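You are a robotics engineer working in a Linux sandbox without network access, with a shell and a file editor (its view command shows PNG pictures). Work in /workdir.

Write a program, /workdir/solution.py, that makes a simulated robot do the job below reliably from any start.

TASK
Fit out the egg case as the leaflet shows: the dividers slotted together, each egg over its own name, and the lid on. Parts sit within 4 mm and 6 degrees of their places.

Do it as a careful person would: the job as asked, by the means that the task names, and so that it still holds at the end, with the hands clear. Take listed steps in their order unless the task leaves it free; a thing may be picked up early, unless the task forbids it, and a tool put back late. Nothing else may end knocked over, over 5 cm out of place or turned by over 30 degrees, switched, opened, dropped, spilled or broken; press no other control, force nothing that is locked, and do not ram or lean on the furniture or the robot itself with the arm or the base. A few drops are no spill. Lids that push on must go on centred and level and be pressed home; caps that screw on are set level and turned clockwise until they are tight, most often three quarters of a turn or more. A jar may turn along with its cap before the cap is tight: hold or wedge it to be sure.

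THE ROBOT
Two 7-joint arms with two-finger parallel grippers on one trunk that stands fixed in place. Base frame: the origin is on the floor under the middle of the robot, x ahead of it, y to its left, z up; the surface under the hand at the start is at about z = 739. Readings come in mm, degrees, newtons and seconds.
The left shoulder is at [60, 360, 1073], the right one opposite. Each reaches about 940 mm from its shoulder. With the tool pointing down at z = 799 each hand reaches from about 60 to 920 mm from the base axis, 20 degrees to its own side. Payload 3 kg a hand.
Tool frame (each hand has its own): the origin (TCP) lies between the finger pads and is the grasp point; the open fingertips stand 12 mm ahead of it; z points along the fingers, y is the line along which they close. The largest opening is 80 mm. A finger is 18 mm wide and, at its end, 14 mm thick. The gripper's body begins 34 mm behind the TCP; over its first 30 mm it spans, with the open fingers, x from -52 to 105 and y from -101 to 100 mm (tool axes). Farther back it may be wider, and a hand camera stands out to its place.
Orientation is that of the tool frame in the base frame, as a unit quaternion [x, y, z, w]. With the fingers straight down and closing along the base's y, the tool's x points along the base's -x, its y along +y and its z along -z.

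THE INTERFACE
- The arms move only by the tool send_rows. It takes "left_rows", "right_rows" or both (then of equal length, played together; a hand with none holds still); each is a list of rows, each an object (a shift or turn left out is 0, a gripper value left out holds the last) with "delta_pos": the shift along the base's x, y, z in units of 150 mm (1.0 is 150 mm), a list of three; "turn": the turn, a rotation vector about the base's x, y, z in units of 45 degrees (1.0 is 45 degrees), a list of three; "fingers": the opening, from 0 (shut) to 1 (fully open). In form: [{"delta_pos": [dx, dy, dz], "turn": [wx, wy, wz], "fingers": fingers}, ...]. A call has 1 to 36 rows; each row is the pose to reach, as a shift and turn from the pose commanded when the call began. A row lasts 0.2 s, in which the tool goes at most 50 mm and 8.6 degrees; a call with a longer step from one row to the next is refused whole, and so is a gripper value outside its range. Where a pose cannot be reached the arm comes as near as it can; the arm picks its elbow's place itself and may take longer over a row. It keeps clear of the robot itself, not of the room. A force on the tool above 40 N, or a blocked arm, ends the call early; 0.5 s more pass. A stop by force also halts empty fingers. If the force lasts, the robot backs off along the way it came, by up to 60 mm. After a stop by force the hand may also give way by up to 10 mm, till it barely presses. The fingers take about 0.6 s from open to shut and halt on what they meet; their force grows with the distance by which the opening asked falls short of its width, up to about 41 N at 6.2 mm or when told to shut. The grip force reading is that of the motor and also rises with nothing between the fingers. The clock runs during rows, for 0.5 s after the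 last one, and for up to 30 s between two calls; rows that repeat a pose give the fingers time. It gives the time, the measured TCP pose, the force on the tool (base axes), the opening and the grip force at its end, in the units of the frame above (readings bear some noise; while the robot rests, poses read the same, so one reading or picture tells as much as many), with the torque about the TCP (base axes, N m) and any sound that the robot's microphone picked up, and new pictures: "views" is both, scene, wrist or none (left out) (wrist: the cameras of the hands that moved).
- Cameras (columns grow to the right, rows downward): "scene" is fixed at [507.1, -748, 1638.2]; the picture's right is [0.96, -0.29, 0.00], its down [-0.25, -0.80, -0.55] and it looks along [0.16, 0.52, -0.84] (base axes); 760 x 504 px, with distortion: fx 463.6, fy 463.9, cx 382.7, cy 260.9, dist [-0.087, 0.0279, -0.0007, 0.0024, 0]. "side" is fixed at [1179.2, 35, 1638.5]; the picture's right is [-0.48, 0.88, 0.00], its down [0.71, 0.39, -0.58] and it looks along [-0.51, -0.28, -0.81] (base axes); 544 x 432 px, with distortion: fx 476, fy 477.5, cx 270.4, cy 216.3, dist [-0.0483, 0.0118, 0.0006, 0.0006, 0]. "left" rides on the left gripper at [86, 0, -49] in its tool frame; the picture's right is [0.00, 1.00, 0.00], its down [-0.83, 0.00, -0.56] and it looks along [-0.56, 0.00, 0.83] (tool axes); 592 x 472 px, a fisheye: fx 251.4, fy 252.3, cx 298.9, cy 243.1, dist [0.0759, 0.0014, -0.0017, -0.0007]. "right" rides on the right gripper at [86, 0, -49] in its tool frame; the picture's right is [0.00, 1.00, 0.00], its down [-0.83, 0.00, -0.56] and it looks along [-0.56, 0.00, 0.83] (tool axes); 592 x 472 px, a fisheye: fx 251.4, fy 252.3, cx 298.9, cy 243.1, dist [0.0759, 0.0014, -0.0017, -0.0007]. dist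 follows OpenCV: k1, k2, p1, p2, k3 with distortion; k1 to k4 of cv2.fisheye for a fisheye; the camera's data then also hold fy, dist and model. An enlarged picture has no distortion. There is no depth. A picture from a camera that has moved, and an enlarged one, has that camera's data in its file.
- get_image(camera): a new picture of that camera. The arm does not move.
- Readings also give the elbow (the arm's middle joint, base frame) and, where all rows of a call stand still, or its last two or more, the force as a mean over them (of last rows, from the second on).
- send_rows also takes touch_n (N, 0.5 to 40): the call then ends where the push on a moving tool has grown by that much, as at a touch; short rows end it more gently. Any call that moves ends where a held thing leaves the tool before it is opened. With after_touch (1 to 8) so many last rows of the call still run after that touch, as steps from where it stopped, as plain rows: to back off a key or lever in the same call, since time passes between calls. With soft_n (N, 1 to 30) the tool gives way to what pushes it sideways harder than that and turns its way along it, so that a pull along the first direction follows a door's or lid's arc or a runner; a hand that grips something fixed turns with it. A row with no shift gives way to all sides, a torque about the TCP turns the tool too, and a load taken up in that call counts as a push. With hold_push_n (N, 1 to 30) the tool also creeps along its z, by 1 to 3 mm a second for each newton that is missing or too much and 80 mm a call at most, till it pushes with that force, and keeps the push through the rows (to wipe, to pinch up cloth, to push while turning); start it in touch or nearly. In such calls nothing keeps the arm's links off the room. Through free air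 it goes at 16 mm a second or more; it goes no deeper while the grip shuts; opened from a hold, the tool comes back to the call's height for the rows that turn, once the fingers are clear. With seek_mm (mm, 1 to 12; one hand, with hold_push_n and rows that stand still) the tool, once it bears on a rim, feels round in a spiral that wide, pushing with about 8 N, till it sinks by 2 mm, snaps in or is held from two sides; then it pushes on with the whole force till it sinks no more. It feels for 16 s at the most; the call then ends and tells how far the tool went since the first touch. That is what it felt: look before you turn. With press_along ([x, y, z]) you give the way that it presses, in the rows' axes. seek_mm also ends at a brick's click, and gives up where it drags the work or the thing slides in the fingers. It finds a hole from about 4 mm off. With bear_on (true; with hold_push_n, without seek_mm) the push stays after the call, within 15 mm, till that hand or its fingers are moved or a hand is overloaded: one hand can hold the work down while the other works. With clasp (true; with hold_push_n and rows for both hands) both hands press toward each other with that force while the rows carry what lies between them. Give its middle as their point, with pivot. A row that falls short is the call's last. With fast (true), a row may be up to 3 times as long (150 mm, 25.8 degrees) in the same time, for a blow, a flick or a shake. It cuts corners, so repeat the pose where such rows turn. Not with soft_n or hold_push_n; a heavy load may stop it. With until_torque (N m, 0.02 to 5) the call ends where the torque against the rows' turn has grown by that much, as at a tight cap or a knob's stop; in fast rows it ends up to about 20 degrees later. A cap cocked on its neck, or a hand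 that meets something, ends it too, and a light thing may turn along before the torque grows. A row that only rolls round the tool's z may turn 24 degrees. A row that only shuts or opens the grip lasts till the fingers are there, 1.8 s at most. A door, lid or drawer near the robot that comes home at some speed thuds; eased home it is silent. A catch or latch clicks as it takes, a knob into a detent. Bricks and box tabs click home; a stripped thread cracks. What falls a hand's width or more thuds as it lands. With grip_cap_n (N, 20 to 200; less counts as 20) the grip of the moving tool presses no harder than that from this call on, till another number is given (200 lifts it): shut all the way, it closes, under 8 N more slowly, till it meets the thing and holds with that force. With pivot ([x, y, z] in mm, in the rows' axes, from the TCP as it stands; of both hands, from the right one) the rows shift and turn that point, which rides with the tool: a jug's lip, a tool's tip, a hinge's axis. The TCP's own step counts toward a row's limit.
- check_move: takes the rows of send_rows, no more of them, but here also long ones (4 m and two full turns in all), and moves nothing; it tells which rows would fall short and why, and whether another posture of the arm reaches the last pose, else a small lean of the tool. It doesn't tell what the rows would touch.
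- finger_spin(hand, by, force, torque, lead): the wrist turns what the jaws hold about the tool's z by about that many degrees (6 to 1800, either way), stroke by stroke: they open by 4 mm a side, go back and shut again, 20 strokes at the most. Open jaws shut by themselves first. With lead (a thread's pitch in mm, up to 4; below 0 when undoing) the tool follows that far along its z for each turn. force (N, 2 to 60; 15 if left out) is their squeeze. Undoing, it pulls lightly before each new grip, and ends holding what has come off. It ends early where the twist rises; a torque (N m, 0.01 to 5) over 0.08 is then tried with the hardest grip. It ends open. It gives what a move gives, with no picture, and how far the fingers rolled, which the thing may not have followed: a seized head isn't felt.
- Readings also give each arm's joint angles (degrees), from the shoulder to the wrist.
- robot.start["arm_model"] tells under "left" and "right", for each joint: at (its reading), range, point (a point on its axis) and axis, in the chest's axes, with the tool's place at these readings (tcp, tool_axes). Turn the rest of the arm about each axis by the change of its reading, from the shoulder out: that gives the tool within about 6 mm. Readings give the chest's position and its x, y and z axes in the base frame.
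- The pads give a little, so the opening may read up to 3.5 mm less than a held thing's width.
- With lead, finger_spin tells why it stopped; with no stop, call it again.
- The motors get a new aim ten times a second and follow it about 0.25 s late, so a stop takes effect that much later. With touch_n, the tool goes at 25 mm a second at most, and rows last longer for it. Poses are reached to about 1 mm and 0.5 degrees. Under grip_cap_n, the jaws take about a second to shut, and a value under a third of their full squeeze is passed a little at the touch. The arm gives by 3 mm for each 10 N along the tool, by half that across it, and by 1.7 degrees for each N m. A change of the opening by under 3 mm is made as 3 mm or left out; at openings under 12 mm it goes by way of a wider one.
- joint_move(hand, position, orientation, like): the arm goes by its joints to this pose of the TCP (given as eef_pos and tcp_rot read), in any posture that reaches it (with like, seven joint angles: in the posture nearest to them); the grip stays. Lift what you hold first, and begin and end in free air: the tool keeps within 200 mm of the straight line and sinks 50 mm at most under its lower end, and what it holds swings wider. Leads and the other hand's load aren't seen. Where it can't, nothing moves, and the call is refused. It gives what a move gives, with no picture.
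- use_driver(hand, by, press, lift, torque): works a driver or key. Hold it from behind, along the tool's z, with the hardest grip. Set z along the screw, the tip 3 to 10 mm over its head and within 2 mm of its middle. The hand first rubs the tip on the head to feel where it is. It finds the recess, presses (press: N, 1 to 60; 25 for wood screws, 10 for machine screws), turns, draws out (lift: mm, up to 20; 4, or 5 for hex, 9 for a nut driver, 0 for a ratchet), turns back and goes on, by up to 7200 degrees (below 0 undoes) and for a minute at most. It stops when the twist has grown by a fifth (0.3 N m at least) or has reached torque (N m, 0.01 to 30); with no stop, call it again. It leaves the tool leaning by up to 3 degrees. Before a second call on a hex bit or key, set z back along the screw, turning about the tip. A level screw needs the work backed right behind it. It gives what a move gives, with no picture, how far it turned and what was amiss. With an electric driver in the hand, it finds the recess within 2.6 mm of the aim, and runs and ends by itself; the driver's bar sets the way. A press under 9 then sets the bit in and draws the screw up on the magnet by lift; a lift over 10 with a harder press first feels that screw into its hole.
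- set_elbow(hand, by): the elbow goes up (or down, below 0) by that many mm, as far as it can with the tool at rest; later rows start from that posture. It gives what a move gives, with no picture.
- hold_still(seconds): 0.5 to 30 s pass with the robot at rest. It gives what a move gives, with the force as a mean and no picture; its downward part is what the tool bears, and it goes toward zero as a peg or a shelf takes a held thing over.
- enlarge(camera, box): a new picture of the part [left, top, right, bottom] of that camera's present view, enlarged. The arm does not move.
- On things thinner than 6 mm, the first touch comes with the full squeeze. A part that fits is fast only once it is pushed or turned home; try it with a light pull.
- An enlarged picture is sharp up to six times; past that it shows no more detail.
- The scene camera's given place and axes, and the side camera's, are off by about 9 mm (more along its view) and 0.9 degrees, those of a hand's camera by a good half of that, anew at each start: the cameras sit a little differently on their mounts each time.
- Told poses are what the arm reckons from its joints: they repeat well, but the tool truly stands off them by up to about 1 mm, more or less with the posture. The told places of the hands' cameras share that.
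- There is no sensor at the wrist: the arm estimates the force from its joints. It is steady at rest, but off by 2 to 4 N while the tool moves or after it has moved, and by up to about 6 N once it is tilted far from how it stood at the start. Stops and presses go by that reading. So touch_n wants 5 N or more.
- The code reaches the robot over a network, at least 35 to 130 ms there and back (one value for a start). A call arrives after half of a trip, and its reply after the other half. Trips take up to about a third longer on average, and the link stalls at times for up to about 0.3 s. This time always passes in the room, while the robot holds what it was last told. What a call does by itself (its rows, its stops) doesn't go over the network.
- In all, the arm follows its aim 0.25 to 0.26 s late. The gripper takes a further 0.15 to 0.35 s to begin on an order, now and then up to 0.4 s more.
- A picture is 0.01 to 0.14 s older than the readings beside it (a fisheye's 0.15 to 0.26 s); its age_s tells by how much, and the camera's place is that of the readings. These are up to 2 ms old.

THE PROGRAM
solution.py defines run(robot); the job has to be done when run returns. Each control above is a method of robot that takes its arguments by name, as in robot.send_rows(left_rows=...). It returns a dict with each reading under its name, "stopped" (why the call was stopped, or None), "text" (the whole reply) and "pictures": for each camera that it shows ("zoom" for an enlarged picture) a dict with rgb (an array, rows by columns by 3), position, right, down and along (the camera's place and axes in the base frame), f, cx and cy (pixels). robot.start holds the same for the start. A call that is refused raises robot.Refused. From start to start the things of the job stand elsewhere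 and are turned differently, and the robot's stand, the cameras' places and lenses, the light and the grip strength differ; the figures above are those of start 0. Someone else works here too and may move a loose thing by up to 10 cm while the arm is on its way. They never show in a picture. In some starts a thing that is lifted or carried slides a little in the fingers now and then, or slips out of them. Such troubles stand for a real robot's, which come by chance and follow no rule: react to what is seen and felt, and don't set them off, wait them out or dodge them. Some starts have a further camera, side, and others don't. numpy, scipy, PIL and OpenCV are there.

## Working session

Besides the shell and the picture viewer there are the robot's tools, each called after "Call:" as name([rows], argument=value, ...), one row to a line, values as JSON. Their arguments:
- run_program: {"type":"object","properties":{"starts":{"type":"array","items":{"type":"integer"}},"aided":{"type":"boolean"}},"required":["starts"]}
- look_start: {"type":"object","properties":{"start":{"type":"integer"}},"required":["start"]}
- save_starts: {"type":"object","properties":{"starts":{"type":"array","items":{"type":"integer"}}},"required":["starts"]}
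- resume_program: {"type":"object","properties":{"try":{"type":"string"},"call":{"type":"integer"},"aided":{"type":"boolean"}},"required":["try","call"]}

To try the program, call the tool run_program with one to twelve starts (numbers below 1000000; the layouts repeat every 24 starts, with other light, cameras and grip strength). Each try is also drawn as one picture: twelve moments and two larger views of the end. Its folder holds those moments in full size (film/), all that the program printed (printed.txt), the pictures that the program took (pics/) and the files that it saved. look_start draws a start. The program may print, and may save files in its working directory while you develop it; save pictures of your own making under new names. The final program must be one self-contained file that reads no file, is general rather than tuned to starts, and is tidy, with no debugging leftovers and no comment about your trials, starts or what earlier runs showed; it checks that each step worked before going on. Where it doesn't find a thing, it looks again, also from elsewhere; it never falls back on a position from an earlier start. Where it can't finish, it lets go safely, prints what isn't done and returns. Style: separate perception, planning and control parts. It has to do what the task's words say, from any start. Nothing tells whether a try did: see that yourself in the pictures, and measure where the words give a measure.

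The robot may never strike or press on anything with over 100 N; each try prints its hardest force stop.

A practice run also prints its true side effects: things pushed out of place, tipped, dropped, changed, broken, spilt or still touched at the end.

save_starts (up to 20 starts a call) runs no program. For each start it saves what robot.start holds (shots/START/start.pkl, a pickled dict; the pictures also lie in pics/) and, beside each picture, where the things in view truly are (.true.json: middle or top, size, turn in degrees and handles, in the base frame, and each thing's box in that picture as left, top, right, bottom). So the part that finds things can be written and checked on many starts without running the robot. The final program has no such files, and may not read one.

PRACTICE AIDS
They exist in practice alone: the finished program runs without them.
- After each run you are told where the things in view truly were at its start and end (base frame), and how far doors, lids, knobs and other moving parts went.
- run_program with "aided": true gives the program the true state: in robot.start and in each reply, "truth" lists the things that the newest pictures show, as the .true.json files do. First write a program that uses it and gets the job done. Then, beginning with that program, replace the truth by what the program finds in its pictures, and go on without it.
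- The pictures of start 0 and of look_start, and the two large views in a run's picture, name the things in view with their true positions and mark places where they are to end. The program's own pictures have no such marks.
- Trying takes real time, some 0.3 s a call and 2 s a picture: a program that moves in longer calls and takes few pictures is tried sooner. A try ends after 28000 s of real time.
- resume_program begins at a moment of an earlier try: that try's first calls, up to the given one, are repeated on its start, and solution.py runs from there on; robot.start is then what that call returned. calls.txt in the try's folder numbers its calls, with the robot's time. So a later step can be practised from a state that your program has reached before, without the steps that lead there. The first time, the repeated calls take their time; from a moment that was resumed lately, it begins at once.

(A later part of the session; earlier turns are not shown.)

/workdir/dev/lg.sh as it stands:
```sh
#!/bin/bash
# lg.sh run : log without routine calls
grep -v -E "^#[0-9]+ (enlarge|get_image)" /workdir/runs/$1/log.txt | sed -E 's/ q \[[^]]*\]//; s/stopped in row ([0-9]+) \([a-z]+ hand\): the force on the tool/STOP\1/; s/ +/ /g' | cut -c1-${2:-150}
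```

Call:
run_program(starts=[10,11,12,13,14,15,16,17,18,20,21,22], aided=true)

```text
start 10: the program ran to its end; ended at 432 s after 260 calls; force stops 0; side effects: none; picture: runs/016_start10/film.png
truly, at the start (base frame, mm): egg case middle [779.0, 54.0, 777.0], turned -79.0 degrees; long divider middle [747.0, -188.0, 769.0], turned -85.0 degrees; short divider middle [628.0, -199.0, 769.0], turned -85.0 degrees; short divider middle [668.0, -195.0, 769.0], turned -85.0 degrees; short divider middle [708.0, -192.0, 769.0], turned -85.0 degrees; boxed thrush egg middle [726.0, 240.0, 765.0], turned -91.0 degrees; boxed dove egg middle [876.0, 202.0, 766.0], turned -77.0 degrees; boxed plover egg middle [606.0, 338.0, 770.0], turned -66.0 degrees; boxed rook egg middle [728.0, 342.0, 769.0], turned -93.0 degrees; boxed kestrel egg middle [807.0, 362.0, 769.0], turned -97.0 degrees; boxed grebe egg middle [588.0, 156.0, 768.0], turned -81.0 degrees; boxed nightjar egg middle [724.0, 441.0, 767.0], turned -90.0 degrees; boxed starling egg middle [601.0, 427.0, 766.0], turned -70.0 degrees; glazed lid middle [884.0, -227.0, 767.0], turned -73.0 degrees; divider rack middle [688.0, -193.0, 758.0], turned -85.0 degrees
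truly, at the end (base frame, mm): egg case middle [684.0, 46.0, 777.0], turned -106.0 degrees; long divider middle [684.0, 46.0, 769.0], turned -106.0 degrees; short divider middle [670.0, -4.0, 769.0], turned -15.0 degrees; short divider middle [698.0, 96.0, 769.0], turned -16.0 degrees; short divider middle [684.0, 46.0, 770.0], turned -16.0 degrees; boxed thrush egg middle [730.0, 115.0, 773.0], turned -108.0 degrees; boxed dove egg middle [717.0, 65.0, 774.0], turned -106.0 degrees; boxed plover egg middle [702.0, 14.0, 778.0], turned -106.0 degrees; boxed rook egg middle [688.0, -36.0, 777.0], turned -106.0 degrees; boxed kestrel egg middle [680.0, 128.0, 777.0], turned -106.0 degrees; boxed grebe egg middle [666.0, 78.0, 776.0], turned -106.0 degrees; boxed nightjar egg middle [652.0, 28.0, 775.0], turned -107.0 degrees; boxed starling egg middle [638.0, -21.0, 774.0], turned -107.0 degrees; glazed lid middle [684.0, 46.0, 815.0], turned -106.0 degrees; divider rack middle [687.0, -193.0, 758.0], turned -85.0 degrees
The egg case is fitted out.

start 11: the program ran to its end; ended at 503 s after 268 calls; force stops 0; side effects: none; picture: runs/016_start11/film.png
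truly, at the start (base frame, mm): egg case middle [756.0, 132.0, 770.0], turned -70.0 degrees; long divider middle [791.0, -160.0, 762.0], turned -69.0 degrees; short divider middle [679.0, -204.0, 762.0], turned -69.0 degrees; short divider middle [716.0, -189.0, 762.0], turned -69.0 degrees; short divider middle [754.0, -175.0, 762.0], turned -69.0 degrees; boxed thrush egg middle [717.0, 342.0, 757.0], turned -59.0 degrees; boxed dove egg middle [791.0, 323.0, 759.0], turned -67.0 degrees; boxed plover egg middle [635.0, 389.0, 762.0], turned -68.0 degrees; boxed rook egg middle [778.0, 403.0, 761.0], turned -82.0 degrees; boxed kestrel egg middle [836.0, 453.0, 761.0], turned -39.0 degrees; boxed grebe egg middle [593.0, 200.0, 761.0], turned -89.0 degrees; boxed nightjar egg middle [570.0, 374.0, 759.0], turned -79.0 degrees; boxed starling egg middle [591.0, 515.0, 758.0], turned -99.0 degrees; glazed lid middle [898.0, -125.0, 759.0], turned -81.0 degrees; divider rack middle [735.0, -182.0, 750.0], turned -69.0 degrees
truly, at the end (base frame, mm): egg case middle [649.0, 42.0, 770.0], turned -79.0 degrees; long divider middle [648.0, 41.0, 762.0], turned -79.0 degrees; short divider middle [658.0, -10.0, 762.0], turned -169.0 degrees; short divider middle [639.0, 92.0, 762.0], turned -169.0 degrees; short divider middle [649.0, 41.0, 762.0], turned -169.0 degrees; boxed thrush egg middle [658.0, 124.0, 765.0], turned -81.0 degrees; boxed dove egg middle [669.0, 73.0, 767.0], turned -79.0 degrees; boxed plover egg middle [679.0, 21.0, 770.0], turned -80.0 degrees; boxed rook egg middle [688.0, -30.0, 769.0], turned -81.0 degrees; boxed kestrel egg middle [608.0, 114.0, 769.0], turned -80.0 degrees; boxed grebe egg middle [618.0, 61.0, 769.0], turned -80.0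 degrees; boxed nightjar egg middle [628.0, 11.0, 767.0], turned -80.0 degrees; boxed starling egg middle [637.0, -39.0, 766.0], turned -78.0 degrees; glazed lid middle [649.0, 41.0, 808.0], turned -79.0 degrees
The egg case is fitted out.

start 12: the program crashed; ended at 128 s after 70 calls; force stops 0; side effects: none; picture: runs/016_start12/film.png
truly, at the start (base frame, mm): egg case middle [786.0, 136.0, 773.0], turned -112.0 degrees; long divider middle [794.0, -143.0, 765.0], turned -77.0 degrees; short divider middle [677.0, -170.0, 765.0], turned -77.0 degrees; short divider middle [716.0, -161.0, 765.0], turned -77.0 degrees; short divider middle [755.0, -152.0, 765.0], turned -77.0 degrees; boxed thrush egg middle [706.0, 307.0, 760.0], turned -63.0 degrees; boxed dove egg middle [809.0, 323.0, 762.0], turned -68.0 degrees; boxed plover egg middle [580.0, 381.0, 765.0], turned -91.0 degrees; boxed rook egg middle [655.0, 380.0, 764.0], turned -98.0 degrees; boxed kestrel egg middle [740.0, 399.0, 764.0], turned -91.0 degrees; boxed grebe egg middle [594.0, 312.0, 764.0], turned -52.0 degrees; boxed nightjar egg middle [667.0, 492.0, 762.0], turned -57.0 degrees; boxed starling egg middle [510.0, 473.0, 761.0], turned -65.0 degrees; glazed lid middle [917.0, -133.0, 762.0], turned -91.0 degrees
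truly, at the end (base frame, mm): egg case middle [786.0, 136.0, 773.0], turned -112.0 degrees; long divider middle [794.0, -143.0, 765.0], turned -77.0 degrees; short divider middle [677.0, -170.0, 765.0], turned -77.0 degrees; short divider middle [716.0, -161.0, 765.0], turned -77.0 degrees; short divider middle [755.0, -152.0, 765.0], turned -77.0 degrees; boxed thrush egg middle [706.0, 307.0, 760.0], turned -63.0 degrees; boxed dove egg middle [809.0, 323.0, 762.0], turned -68.0 degrees; boxed plover egg middle [580.0, 381.0, 765.0], turned -91.0 degrees; boxed rook egg middle [655.0, 380.0, 764.0], turned -98.0 degrees; boxed kestrel egg middle [740.0, 399.0, 764.0], turned -91.0 degrees; boxed grebe egg middle [594.0, 312.0, 764.0], turned -52.0 degrees; boxed nightjar egg middle [667.0, 492.0, 762.0], turned -57.0 degrees; boxed starling egg middle [510.0, 473.0, 761.0], turned -65.0 degrees; glazed lid middle [917.0, -133.0, 762.0], turned -91.0 degrees
Giving up: the case was not found.
Traceback (most recent call last):
  File "solution.py", line 1983, in run
    try: _run(_Spy(robot))
         ~~~~^^^^^^^^^^^^^
  File "solution.py", line 1927, in run
    Job(robot).run()
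    ~~~~~~~~~~~~~~^^
  File "solution.py", line 1920, in run
    self.clear_hands()
    ~~~~~~~~~~~~~~~~^^
  File "solution.py", line 1888, in clear_hands
    elif arm.pose[2, 3] < self.bench.table + 100:
                          ~~~~~~~~~~~~~~~~~^~~~~
TypeError: unsupported operand type(s) for +: 'NoneType' and 'int'

start 13: the program ran to its end; ended at 894 s after 445 calls; force stops 0; side effects: none; picture: runs/016_start13/film.png
truly, at the start (base frame, mm): egg case middle [729.0, 8.0, 765.0], turned -50.0 degrees; long divider middle [778.0, -317.0, 757.0], turned -93.0 degrees; short divider middle [658.0, -310.0, 757.0], turned -93.0 degrees; short divider middle [698.0, -312.0, 757.0], turned -93.0 degrees; short divider middle [738.0, -315.0, 757.0], turned -93.0 degrees; boxed thrush egg middle [728.0, 205.0, 753.0], turned -80.0 degrees; boxed dove egg middle [800.0, 219.0, 754.0], turned -75.0 degrees; boxed plover egg middle [660.0, 282.0, 757.0], turned -83.0 degrees; boxed rook egg middle [720.0, 300.0, 757.0], turned -89.0 degrees; boxed kestrel egg middle [779.0, 316.0, 756.0], turned -82.0 degrees; boxed grebe egg middle [601.0, 205.0, 756.0], turned -110.0 degrees; boxed nightjar egg middle [721.0, 373.0, 754.0], turned -79.0 degrees; boxed starling egg middle [582.0, 343.0, 754.0], turned -122.0 degrees; glazed lid middle [894.0, -262.0, 754.0], turned -82.0 degrees; divider rack middle [718.0, -313.0, 746.0], turned -93.0 degrees
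truly, at the end (base frame, mm): egg case middle [630.0, 63.0, 765.0], turned -72.0 degrees; long divider middle [630.0, 63.0, 757.0], turned -72.0 degrees; short divider middle [646.0, 13.0, 757.0], turned -162.0 degrees; short divider middle [614.0, 112.0, 757.0], turned -162.0 degrees; short divider middle [630.0, 63.0, 757.0], turned -162.0 degrees; boxed thrush egg middle [630.0, 147.0, 761.0], turned -73.0 degrees; boxed dove egg middle [646.0, 95.0, 762.0], turned -72.0 degrees; boxed plover egg middle [662.0, 45.0, 765.0], turned -72.0 degrees; boxed rook egg middle [678.0, -3.0, 765.0], turned -73.0 degrees; boxed kestrel egg middle [580.0, 130.0, 764.0], turned -73.0 degrees; boxed grebe egg middle [597.0, 79.0, 764.0], turned -73.0 degrees; boxed nightjar egg middle [613.0, 29.0, 762.0], turned -72.0 degrees; boxed starling egg middle [629.0, -18.0, 762.0], turned -74.0 degrees; glazed lid middle [629.0, 62.0, 803.0], turned -72.0 degrees; divider rack middle [719.0, -313.0, 746.0], turned -93.0 degrees
Setback: the long divider would not go in.
Setback: the long divider would not go in.
The egg case is fitted out.

start 14: the program ran to its end; ended at 490 s after 276 calls; force stops 0; side effects: none; picture: runs/016_start14/film.png
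truly, at the start (base frame, mm): egg case middle [714.0, 118.0, 767.0], turned -93.0 degrees; long divider middle [767.0, -165.0, 759.0], turned -81.0 degrees; short divider middle [648.0, -184.0, 759.0], turned -81.0 degrees; short divider middle [688.0, -178.0, 759.0], turned -81.0 degrees; short divider middle [727.0, -172.0, 759.0], turned -81.0 degrees; boxed thrush egg middle [694.0, 291.0, 755.0], turned -66.0 degrees; boxed dove egg middle [849.0, 296.0, 756.0], turned -75.0 degrees; boxed plover egg middle [557.0, 352.0, 759.0], turned -47.0 degrees; boxed rook egg middle [779.0, 298.0, 759.0], turned -75.0 degrees; boxed kestrel egg middle [757.0, 357.0, 758.0], turned -70.0 degrees; boxed grebe egg middle [651.0, 365.0, 758.0], turned -43.0 degrees; boxed nightjar egg middle [734.0, 477.0, 756.0], turned -37.0 degrees; boxed starling egg middle [591.0, 468.0, 756.0], turned -96.0 degrees; glazed lid middle [876.0, -175.0, 756.0], turned -73.0 degrees
truly, at the end (base frame, mm): egg case middle [639.0, 82.0, 767.0], turned -82.0 degrees; long divider middle [639.0, 82.0, 759.0], turned -82.0 degrees; short divider middle [647.0, 30.0, 759.0], turned -172.0 degrees; short divider middle [632.0, 133.0, 759.0], turned -172.0 degrees; short divider middle [639.0, 82.0, 759.0], turned -172.0 degrees; boxed thrush egg middle [652.0, 164.0, 763.0], turned -84.0 degrees; boxed dove egg middle [662.0, 112.0, 764.0], turned -82.0 degrees; boxed plover egg middle [669.0, 59.0, 767.0], turned -82.0 degrees; boxed rook egg middle [675.0, 8.0, 767.0], turned -83.0 degrees; boxed kestrel egg middle [602.0, 157.0, 766.0], turned -83.0 degrees; boxed grebe egg middle [610.0, 104.0, 766.0], turned -83.0 degrees; boxed nightjar egg middle [616.0, 52.0, 764.0], turned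 -83.0 degrees; boxed starling egg middle [624.0, 1.0, 764.0], turned -82.0 degrees; glazed lid middle [639.0, 82.0, 805.0], turned -82.0 degrees
The egg case is fitted out.

start 15: the program ran to its end; ended at 486 s after 272 calls; force stops 0; side effects: none; picture: runs/016_start15/film.png
truly, at the start (base frame, mm): egg case middle [783.0, -57.0, 764.0], turned -78.0 degrees; long divider middle [698.0, -384.0, 756.0], turned -90.0 degrees; short divider middle [578.0, -385.0, 756.0], turned -90.0 degrees; short divider middle [618.0, -384.0, 756.0], turned -90.0 degrees; short divider middle [658.0, -384.0, 756.0], turned -90.0 degrees; boxed thrush egg middle [754.0, 125.0, 752.0], turned -66.0 degrees; boxed dove egg middle [826.0, 111.0, 753.0], turned -82.0 degrees; boxed plover egg middle [642.0, 228.0, 756.0], turned -94.0 degrees; boxed rook egg middle [819.0, 224.0, 756.0], turned -97.0 degrees; boxed kestrel egg middle [906.0, 110.0, 755.0], turned -48.0 degrees; boxed grebe egg middle [681.0, 123.0, 755.0], turned -102.0 degrees; boxed nightjar egg middle [811.0, 327.0, 753.0], turned -60.0 degrees; boxed starling egg middle [662.0, 315.0, 753.0], turned -96.0 degrees; glazed lid middle [883.0, -368.0, 753.0], turned -76.0 degrees; divider rack middle [638.0, -384.0, 744.0], turned -90.0 degrees
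truly, at the end (base frame, mm): egg case middle [640.0, -54.0, 764.0], turned -96.0 degrees; long divider middle [640.0, -54.0, 756.0], turned -96.0 degrees; short divider middle [635.0, -106.0, 756.0], turned 174.0 degrees; short divider middle [646.0, -3.0, 756.0], turned 174.0 degrees; short divider middle [640.0, -54.0, 756.0], turned 174.0 degrees; boxed thrush egg middle [673.0, 22.0, 760.0], turned -98.0 degrees; boxed dove egg middle [668.0, -32.0, 761.0], turned -96.0 degrees; boxed plover egg middle [663.0, -83.0, 764.0], turned -96.0 degrees; boxed rook egg middle [656.0, -133.0, 764.0], turned -98.0 degrees; boxed kestrel egg middle [622.0, 27.0, 763.0], turned -97.0 degrees; boxed grebe egg middle [616.0, -26.0, 763.0], turned -96.0 degrees; boxed nightjar egg middle [611.0, -78.0, 761.0], turned -95.0 degrees; boxed starling egg middle [606.0, -129.0, 761.0], turned -97.0 degrees; glazed lid middle [640.0, -55.0, 802.0], turned -96.0 degrees; divider rack middle [637.0, -384.0, 744.0], turned -90.0 degrees
The egg case is fitted out.

start 16: the program ran to its end; ended at 487 s after 294 calls; force stops 0; side effects: none; picture: runs/016_start16/film.png
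truly, at the start (base frame, mm): egg case middle [798.0, -168.0, 761.0], turned -119.0 degrees; long divider middle [670.0, -498.0, 753.0], turned -119.0 degrees; short divider middle [565.0, -440.0, 753.0], turned -119.0 degrees; short divider middle [600.0, -459.0, 753.0], turned -119.0 degrees; short divider middle [635.0, -478.0, 753.0], turned -119.0 degrees; boxed thrush egg middle [657.0, -16.0, 749.0], turned -62.0 degrees; boxed dove egg middle [860.0, 27.0, 750.0], turned -123.0 degrees; boxed plover egg middle [665.0, 157.0, 754.0], turned -69.0 degrees; boxed rook egg middle [777.0, 63.0, 753.0], turned -71.0 degrees; boxed kestrel egg middle [860.0, 143.0, 752.0], turned -63.0 degrees; boxed grebe egg middle [643.0, 59.0, 752.0], turned -99.0 degrees; boxed nightjar egg middle [835.0, 252.0, 751.0], turned -82.0 degrees; boxed starling egg middle [714.0, 252.0, 750.0], turned -75.0 degrees; glazed lid middle [836.0, -478.0, 750.0], turned -115.0 degrees; divider rack middle [618.0, -469.0, 742.0], turned -119.0 degrees
truly, at the end (base frame, mm): egg case middle [683.0, -163.0, 761.0], turned -146.0 degrees; long divider middle [683.0, -162.0, 753.0], turned -146.0 degrees; short divider middle [640.0, -191.0, 753.0], turned -56.0 degrees; short divider middle [726.0, -133.0, 753.0], turned -56.0 degrees; short divider middle [683.0, -163.0, 753.0], turned -56.0 degrees; boxed thrush egg middle [761.0, -140.0, 757.0], turned -144.0 degrees; boxed dove egg middle [720.0, -170.0, 758.0], turned -146.0 degrees; boxed plover egg middle [676.0, -198.0, 762.0], turned -146.0 degrees; boxed rook egg middle [633.0, -226.0, 761.0], turned -148.0 degrees; boxed kestrel egg middle [733.0, -98.0, 760.0], turned -146.0 degrees; boxed grebe egg middle [689.0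, -128.0, 760.0], turned -146.0 degrees; boxed nightjar egg middle [647.0, -157.0, 759.0], turned -146.0 degrees; boxed starling egg middle [604.0, -185.0, 758.0], turned -146.0 degrees; glazed lid middle [799.0, -393.0, 755.0], turned -122.0 degrees; divider rack middle [617.0, -468.0, 742.0], turned -119.0 degrees; egg case leaflet middle [1032.0, -111.0, 866.0], turned -95.0 degrees
Setback: the lid slipped out of the fingers.
aborted

start 17: the program ran to its end; ended at 498 s after 301 calls; force stops 0; side effects: none; picture: runs/016_start17/film.png
truly, at the start (base frame, mm): egg case middle [791.0, 88.0, 759.0], turned -101.0 degrees; long divider middle [760.0, -196.0, 751.0], turned -81.0 degrees; short divider middle [642.0, -214.0, 751.0], turned -81.0 degrees; short divider middle [681.0, -208.0, 751.0], turned -81.0 degrees; short divider middle [721.0, -202.0, 751.0], turned -81.0 degrees; boxed thrush egg middle [637.0, 181.0, 747.0], turned -89.0 degrees; boxed dove egg middle [774.0, 286.0, 748.0], turned -69.0 degrees; boxed plover egg middle [554.0, 320.0, 752.0], turned -70.0 degrees; boxed rook egg middle [620.0, 360.0, 751.0], turned -82.0 degrees; boxed kestrel egg middle [876.0, 293.0, 751.0], turned -50.0 degrees; boxed grebe egg middle [614.0, 243.0, 750.0], turned -93.0 degrees; boxed nightjar egg middle [732.0, 434.0, 749.0], turned -100.0 degrees; boxed starling egg middle [598.0, 428.0, 748.0], turned -100.0 degrees; glazed lid middle [908.0, -218.0, 748.0], turned -105.0 degrees; divider rack middle [701.0, -205.0, 740.0], turned -81.0 degrees
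truly, at the end (base frame, mm): egg case middle [687.0, 39.0, 759.0], turned -120.0 degrees; long divider middle [687.0, 39.0, 751.0], turned -120.0 degrees; short divider middle [661.0, -6.0, 751.0], turned -30.0 degrees; short divider middle [712.0, 84.0, 751.0], turned -30.0 degrees; short divider middle [687.0, 40.0, 751.0], turned -29.0 degrees; boxed thrush egg middle [748.0, 95.0, 755.0], turned -121.0 degrees; boxed dove egg middle [722.0, 48.0, 756.0], turned -120.0 degrees; boxed plover egg middle [695.0, 4.0, 760.0], turned -120.0 degrees; boxed rook egg middle [670.0, -41.0, 759.0], turned -121.0 degrees; boxed kestrel egg middle [703.0, 121.0, 759.0], turned -118.0 degrees; boxed grebe egg middle [677.0, 75.0, 758.0], turned -119.0 degrees; boxed nightjar egg middle [651.0, 30.0, 757.0], turned -120.0 degrees; boxed starling egg middle [626.0, -15.0, 756.0], turned -120.0 degrees; glazed lid middle [686.0, 39.0, 797.0], turned -120.0 degrees; divider rack middle [701.0, -205.0, 740.0], turned -81.0 degrees
Setback: the case was not as it had been.
The egg case is fitted out.

start 18: the program ran to its end; ended at 129 s after 73 calls; force stops 0; side effects: none; picture: runs/016_start18/film.png
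truly, at the start (base frame, mm): egg case middle [778.0, -8.0, 778.0], turned -117.0 degrees; long divider middle [784.0, -304.0, 770.0], turned -95.0 degrees; short divider middle [665.0, -293.0, 770.0], turned -95.0 degrees; short divider middle [705.0, -297.0, 770.0], turned -95.0 degrees; short divider middle [745.0, -300.0, 770.0], turned -95.0 degrees; boxed thrush egg middle [834.0, 169.0, 765.0], turned -57.0 degrees; boxed dove egg middle [937.0, 224.0, 767.0], turned -94.0 degrees; boxed plover egg middle [645.0, 273.0, 770.0], turned -99.0 degrees; boxed rook egg middle [762.0, 270.0, 769.0], turned -111.0 degrees; boxed kestrel egg middle [842.0, 303.0, 769.0], turned -55.0 degrees; boxed grebe egg middle [687.0, 172.0, 769.0], turned -112.0 degrees; boxed nightjar egg middle [702.0, 394.0, 767.0], turned -47.0 degrees; boxed starling egg middle [626.0, 401.0, 766.0], turned -81.0 degrees; glazed lid middle [941.0, -290.0, 767.0], turned -110.0 degrees; divider rack middle [725.0, -299.0, 758.0], turned -95.0 degrees
truly, at the end (base frame, mm): egg case middle [670.0, -3.0, 778.0], turned -90.0 degrees; long divider middle [670.0, -2.0, 770.0], turned -90.0 degrees; short divider middle [665.0, -293.0, 770.0], turned -95.0 degrees; short divider middle [705.0, -297.0, 770.0], turned -95.0 degrees; short divider middle [728.0, -296.0, 764.0], turned -96.0 degrees; boxed thrush egg middle [834.0, 169.0, 765.0], turned -57.0 degrees; boxed dove egg middle [937.0, 224.0, 767.0], turned -94.0 degrees; boxed plover egg middle [645.0, 273.0, 770.0], turned -99.0 degrees; boxed rook egg middle [762.0, 270.0, 769.0], turned -111.0 degrees; boxed kestrel egg middle [842.0, 303.0, 769.0], turned -55.0 degrees; boxed grebe egg middle [687.0, 172.0, 769.0], turned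 -112.0 degrees; boxed nightjar egg middle [702.0, 394.0, 767.0], turned -47.0 degrees; boxed starling egg middle [626.0, 401.0, 766.0], turned -81.0 degrees; glazed lid middle [941.0, -290.0, 767.0], turned -110.0 degrees; divider rack middle [725.0, -299.0, 758.0], turned -95.0 degrees
Setback: the middle short divider slipped out of the fingers.
aborted

start 20: the program ran to its end; ended at 402 s after 242 calls; force stops 0; side effects: none; picture: runs/016_start20/film.png
truly, at the start (base frame, mm): egg case middle [728.0, 33.0, 758.0], turned -81.0 degrees; long divider middle [724.0, -278.0, 750.0], turned -97.0 degrees; short divider middle [605.0, -264.0, 750.0], turned -97.0 degrees; short divider middle [645.0, -269.0, 750.0], turned -97.0 degrees; short divider middle [684.0, -274.0, 750.0], turned -97.0 degrees; boxed thrush egg middle [704.0, 204.0, 746.0], turned -86.0 degrees; boxed dove egg middle [845.0, 106.0, 747.0], turned -99.0 degrees; boxed plover egg middle [604.0, 284.0, 751.0], turned -92.0 degrees; boxed rook egg middle [850.0, 321.0, 750.0], turned -118.0 degrees; boxed kestrel egg middle [829.0, 224.0, 750.0], turned -105.0 degrees; boxed grebe egg middle [639.0, 212.0, 749.0], turned -87.0 degrees; boxed nightjar egg middle [715.0, 415.0, 748.0], turned -100.0 degrees; boxed starling egg middle [634.0, 389.0, 747.0], turned -119.0 degrees; glazed lid middle [851.0, -259.0, 747.0], turned -94.0 degrees; divider rack middle [664.0, -271.0, 739.0], turned -97.0 degrees
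truly, at the end (base frame, mm): egg case middle [727.0, 36.0, 758.0], turned -81.0 degrees; long divider middle [728.0, 36.0, 750.0], turned -81.0 degrees; short divider middle [736.0, -15.0, 750.0], turned -171.0 degrees; short divider middle [719.0, 88.0, 750.0], turned -171.0 degrees; short divider middle [728.0, 36.0, 750.0], turned -171.0 degrees; boxed thrush egg middle [740.0, 119.0, 754.0], turned -82.0 degrees; boxed dove egg middle [749.0, 68.0, 755.0], turned -81.0 degrees; boxed plover egg middle [758.0, 15.0, 759.0], turned -81.0 degrees; boxed rook egg middle [766.0, -36.0, 758.0], turned -82.0 degrees; boxed kestrel egg middle [688.0, 109.0, 758.0], turned -81.0 degrees; boxed grebe egg middle [697.0, 57.0, 757.0], turned -81.0 degrees; boxed nightjar egg middle [706.0, 6.0, 756.0], turned -81.0 degrees; boxed starling egg middle [714.0, -45.0, 755.0], turned -81.0 degrees; glazed lid middle [851.0, -260.0, 747.0], turned -95.0 degrees; divider rack middle [664.0, -271.0, 739.0], turned -97.0 degrees; egg case leaflet middle [1034.0, 34.0, 863.0], turned -89.0 degrees
Setback: the lid slipped out of the fingers.
aborted

start 21: the program ran to its end; ended at 428 s after 256 calls; force stops 0; side effects: none; picture: runs/016_start21/film.png
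truly, at the start (base frame, mm): egg case middle [749.0, -52.0, 773.0], turned -71.0 degrees; long divider middle [717.0, -324.0, 765.0], turned -98.0 degrees; short divider middle [599.0, -306.0, 765.0], turned -98.0 degrees; short divider middle [638.0, -312.0, 765.0], turned -98.0 degrees; short divider middle [678.0, -318.0, 765.0], turned -98.0 degrees; boxed thrush egg middle [719.0, 131.0, 760.0], turned -97.0 degrees; boxed dove egg middle [833.0, 139.0, 762.0], turned -115.0 degrees; boxed plover egg middle [621.0, 233.0, 765.0], turned -78.0 degrees; boxed rook egg middle [747.0, 254.0, 764.0], turned -126.0 degrees; boxed kestrel egg middle [869.0, 243.0, 764.0], turned -72.0 degrees; boxed grebe egg middle [605.0, 99.0, 763.0], turned -85.0 degrees; boxed nightjar egg middle [757.0, 323.0, 762.0], turned -93.0 degrees; boxed starling egg middle [660.0, 328.0, 761.0], turned -85.0 degrees; glazed lid middle [846.0, -372.0, 762.0], turned -91.0 degrees; divider rack middle [658.0, -315.0, 753.0], turned -98.0 degrees; egg case leaflet middle [1049.0, -81.0, 877.0], turned -85.0 degrees
truly, at the end (base frame, mm): egg case middle [629.0, -72.0, 773.0], turned -89.0 degrees; long divider middle [629.0, -71.0, 765.0], turned -89.0 degrees; short divider middle [630.0, -123.0, 765.0], turned -179.0 degrees; short divider middle [629.0, -19.0, 765.0], turned -179.0 degrees; short divider middle [629.0, -71.0, 765.0], turned -179.0 degrees; boxed thrush egg middle [654.0, 8.0, 768.0], turned -91.0 degrees; boxed dove egg middle [656.0, -45.0, 770.0], turned -89.0 degrees; boxed plover egg middle [655.0, -97.0, 773.0], turned -89.0 degrees; boxed rook egg middle [657.0, -149.0, 772.0], turned -90.0 degrees; boxed kestrel egg middle [603.0, 7.0, 772.0], turned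 -90.0 degrees; boxed grebe egg middle [603.0, -46.0, 771.0], turned -89.0 degrees; boxed nightjar egg middle [604.0, -98.0, 770.0], turned -88.0 degrees; boxed starling egg middle [604.0, -150.0, 769.0], turned -90.0 degrees; glazed lid middle [629.0, -72.0, 811.0], turned -89.0 degrees; divider rack middle [658.0, -315.0, 753.0], turned -98.0 degrees
The egg case is fitted out.

start 22: the program ran to its end; ended at 569 s after 316 calls; force stops 0; side effects: none; picture: runs/016_start22/film.png
truly, at the start (base frame, mm): egg case middle [820.0, -147.0, 778.0], turned -86.0 degrees; long divider middle [718.0, -416.0, 770.0], turned -100.0 degrees; short divider middle [600.0, -395.0, 770.0], turned -100.0 degrees; short divider middle [639.0, -402.0, 770.0], turned -100.0 degrees; short divider middle [679.0, -409.0, 770.0], turned -100.0 degrees; boxed thrush egg middle [690.0, 2.0, 765.0], turned -108.0 degrees; boxed dove egg middle [860.0, 61.0, 767.0], turned -129.0 degrees; boxed plover egg middle [713.0, 168.0, 770.0], turned -89.0 degrees; boxed rook egg middle [786.0, 151.0, 769.0], turned -130.0 degrees; boxed kestrel egg middle [869.0, 157.0, 769.0], turned -69.0 degrees; boxed grebe egg middle [673.0, 73.0, 769.0], turned -108.0 degrees; boxed nightjar egg middle [805.0, 249.0, 767.0], turned -60.0 degrees; boxed starling egg middle [704.0, 238.0, 766.0], turned -105.0 degrees; glazed lid middle [839.0, -399.0, 767.0], turned -98.0 degrees; divider rack middle [659.0, -406.0, 758.0], turned -100.0 degrees
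truly, at the end (base frame, mm): egg case middle [664.0, -166.0, 778.0], turned -94.0 degrees; long divider middle [664.0, -166.0, 770.0], turned -94.0 degrees; short divider middle [661.0, -218.0, 770.0], turned 175.0 degrees; short divider middle [668.0, -114.0, 770.0], turned 176.0 degrees; short divider middle [664.0, -167.0, 770.0], turned 175.0 degrees; boxed thrush egg middle [696.0, -92.0, 773.0], turned -93.0 degrees; boxed dove egg middle [692.0, -140.0, 775.0], turned -95.0 degrees; boxed plover egg middle [689.0, -194.0, 778.0], turned -95.0 degrees; boxed rook egg middle [684.0, -246.0, 777.0], turned -94.0 degrees; boxed kestrel egg middle [645.0, -85.0, 777.0], turned -94.0 degrees; boxed grebe egg middle [639.0, -138.0, 777.0], turned -95.0 degrees; boxed nightjar egg middle [636.0, -191.0, 775.0], turned -94.0 degrees; boxed starling egg middle [632.0, -243.0, 774.0], turned -95.0 degrees; glazed lid middle [664.0, -167.0, 816.0], turned -94.0 degrees; divider rack middle [659.0, -406.0, 758.0], turned -100.0 degrees
Setback: the fingers did not get hold of the kestrel egg.
The egg case is fitted out.
```

```bash
cd /workdir/dev && python3 score.py ../runs/016_*; cd ..; for s in 16 18 20; do dev/lg.sh 016_start$s 150 | grep -v "^ off" | grep -B4 "slipped" | head -4; done; grep mount runs/016_start12/log.txt | sed -E 's/ +/ /g'; dev/lg.sh 016_start22 120 | grep -v "^ off" | grep -B7 "SETBACK"; dev/lg.sh 016_start13 120 | grep -v "^ off" | awk '/== move long/{on=1} on' | sed -n '10,24p'
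```

```text
016_start10 OK  1.8mm(dove) 3deg(short ) wiggles 0 slides rook(-2,3,13) | 
016_start11 OK  1.7mm(thrush) 2deg(short ) wiggles 7 slides | 
016_start12 BAD 457.5mm(starli) 60deg(grebe) wiggles 0 slides | 
016_start13 OK  1.9mm(thrush) 2deg(starli) wiggles 28 slides long(-0,-0,-4) long(1,-0,-4) long(1,0,-2) | long divider would not go in; long divider would not go in
016_start14 OK  2.2mm(thrush) 2deg(thrush) wiggles 6 slides | 
016_start15 OK  2.1mm(rook) 2deg(thrush) wiggles 3 slides | 
016_start16 BAD 262.4mm(glazed) 25deg(glazed) wiggles 0 slides | lid slipped out of the fingers
016_start17 OK  1.6mm(plover) 2deg(short ) wiggles 4 slides long(1,-1,-4) | case was not as it had been
016_start18 BAD 482.4mm(starli) 142deg(short ) wiggles 0 slides | middle short divider slipped out of the fingers
016_start20 BAD 324.6mm(glazed) 14deg(glazed) wiggles 1 slides | lid slipped out of the fingers
016_start21 OK  2.0mm(kestre) 2deg(thrush) wiggles 1 slides | 
016_start22 OK  2.1mm(thrush) 1deg(short ) wiggles 4 slides midd(-0,1,2) | fingers did not get hold of the kestrel egg
grasp err [0.25 0.22 0.03] [-0.08 -0.06 -0.01]
#290 482.9 r 1 [835.8, -477.4, 760.4] F [0.2, 0.0, -0.3] w 21.3 
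#291 484.4 r 5 [835.4, -477.5, 774.3] F [0.6, 0.4, -5.3] w 20.1 
#292 487.0 r 15 [769.2, -340.1, 828.3] F [0.8, -1.9, 0.1] w 0.0 stopped in row 9 (right hand): the held thing left the tool; the commanded pose is now
grasp err [ 0.38 0.04 -0. ] [ 0.25 0.07 -0.14]
#69 126.0 r 1 [743.6, -314.0, 778.1] F [0.9, -0.6, 1.0] w 3.4 
#70 127.6 r 5 [743.4, -314.5, 793.8] F [0.4, 0.1, -1.8] w 3.4 
#71 129.0 r 22 [743.5, -313.8, 838.4] F [0.1, 0.1, -1.4] w 0.0 stopped in row 4 (right hand): the held thing left the tool; the commanded pose is now 
grasp err [ 0.2 -0.03 -0.67] [ 0.06 -0.22 0.03]
#238 398.9 r 1 [851.2, -258.7, 758.0] F [-0.1, -0.6, -1.1] w 21.0 
#239 400.4 r 5 [851.3, -259.1, 773.1] F [-0.3, -1.3, -3.5] w 21.0 
#240 401.8 r 14 [850.4, -258.3, 820.0] F [-0.7, -0.2, 0.2] w 0.0 stopped in row 4 (right hand): the held thing left the tool; the commanded pose is no
mount left [ 5.42 -5.55 -8.84 -0.05 -0.24 -0.54] [ 787.11 136.52 746.76 -0. -0. -112.17] 0.7569774720771364
mount right [ 5.71 -4.96 8.19 0.62 -0. 1.17] [ 771.97 125.33 750.77 -0. -0. -112.38] 0.3973521579477168
mount left [-0.74 0.55 0.53 0.16 0.15 -0.06] [ 787.46 136.42 746.04 -0. -0. -112.06] 0.7462155254365741
mount right [ 6.11 -4.53 8.71 0.36 0.01 2.4 ] [ 771.48 124.58 750.29 -0. -0. -113.86] 0.4244440841140976
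mount left [ 0.62 -0.57 -0.46 -0.17 -0.1 -0.1 ] [ 787.43 136.64 746.56 -0. -0. -112. ] 0.7531086388714591
mount right [ 0.97 6.01 13.42 -0.42 -0.27 -0.52] [ 779.58 141.9 747.28 -0. -0. -111.65] 0.4649048817213504
== move kestrel egg left True [ -0. -2.29 29.38 35.18 35.18 -84.92] [-78. -26. 39.97 0. 0. 0. ]
#260 465.4 l 17 [867.7, 153.9, 818.5] F [-2.4, 0.0, 0.0] w 44.8 
inspect kestrel egg [-2.06 -0.02 0.27 0. 0. -0.11] 0.89
#262 466.8 l 4 [867.2, 155.0, 805.2] F [-2.8, -0.8, 1.1] w 44.8 
#263 468.8 l 7 {'touch_n': 6.0} [866.8, 156.5, 778.9] F [-2.9, -0.6, 1.3] w 44.8 
grasp err [ 0.01 0.63 -0.04] [0.01 0.27 0.09]
#264 470.4 l 1 [866.3, 156.4, 778.4] F [-2.3, -0.5, 0.8] w 40.0 
SETBACK the fingers did not get hold of the kestrel egg
hold long divider [ 0.29 -0.07 0.07 0. 0.11 -0.31] 0.78 [ 0.13 -0.05 -0.61 -0. -0.95 -0.33] 0.80
inspect case [ 0.02 -0.39 -0.27 0. 0. 0.02] 0.81
miss [-0.07 -0.64 -0.44] [ 0.22 -0.39 0.23]
#59 109.5 r 30 [647.1, 28.5, 806.8] F [-0.2, -3.0, 1.6] w 3.7 
#60 111.3 r 21 {'touch_n': 6.0} [647.2, 28.0, 799.2] F [1.4, -0.5, 0.1] w 3.7 STOP6 changed by as much as was asked; the
sunk True 34.06 [ 1.11 -0.86 0. ] [-0.24 -0.19 0.18]
WIGGLE
#61 119.1 r 36 [646.1, 28.8, 798.0] F [-2.0, -1.5, 3.6] w 3.7 
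#62 120.2 r 17 {'touch_n': 6.0} [646.0, 28.8, 797.8] F [0.1, 1.0, 0.6] w 3.7 STOP3 changed by as much as was asked; the 
sunk True 32.66 [-0.09 -0.06 0. ] [-0.26 -0.03 -0.14]
WIGGLE
#63 128.1 r 36 [646.6, 29.3, 796.3] F [-1.1, 0.5, -0.7] w 3.7 
#64 130.4 r 17 {'touch_n': 6.0} [646.0, 29.2, 782.3] F [-0.3, 1.8, 0.0] w 3.7 STOP9 changed by as much as was asked; the
sunk True 17.16 [-0.09 0.34 0. ] [ 0.33 -0.21 -0.14]
WIGGLE
```

```bash
cd /workdir && ls && ls src dev && wc -l src/*.py && ls runs | tail -30
```

```text
build.sh
dev
pics
runs
shots
solution.py
src
start0
survey.py
survey2.py
dev:
base0.py
collect.py
debug.py
e1.py
ed.py
eggs.py
geo.py
lay.py
lg.sh
lib.py
m1.py
m2.py
m3.py
m4.py
m5.py
m6.py
m7.py
mont.py
mounts.pkl
resume.sh
score.py
sec.sh
t1.py
t10.py
t11.py
t2.py
t20.py
t21.py
t22.py
t23.py
t24.py
t3.py
t4.py
t5.py
t6.py
t7.py
t8.py
t9.py

src:
00_geometry.py
10_shapes.py
20_vision.py
25_search.py
30_bench.py
40_reach.py
45_grasps.py
50_planner.py
60_arm.py
65_pilot.py
70_scout.py
75_handling.py
90_job.py
  110 src/00_geometry.py
  298 src/10_shapes.py
  246 src/20_vision.py
  147 src/25_search.py
   78 src/30_bench.py
   65 src/40_reach.py
  114 src/45_grasps.py
  178 src/50_planner.py
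  147 src/60_arm.py
   49 src/65_pilot.py
  213 src/70_scout.py
  187 src/75_handling.py
   83 src/90_job.py
 1915 total
012_start1
012_start19
012_start2
012_start3
012_start4
012_start6
012_start7
012_start8
012_start9
013_start0
014_start1
014_start16
014_start19
014_start22
014_start6
014_start8
015_start6
015_start8
016_start10
016_start11
016_start12
016_start13
016_start14
016_start15
016_start16
016_start17
016_start18
016_start20
016_start21
016_start22
```

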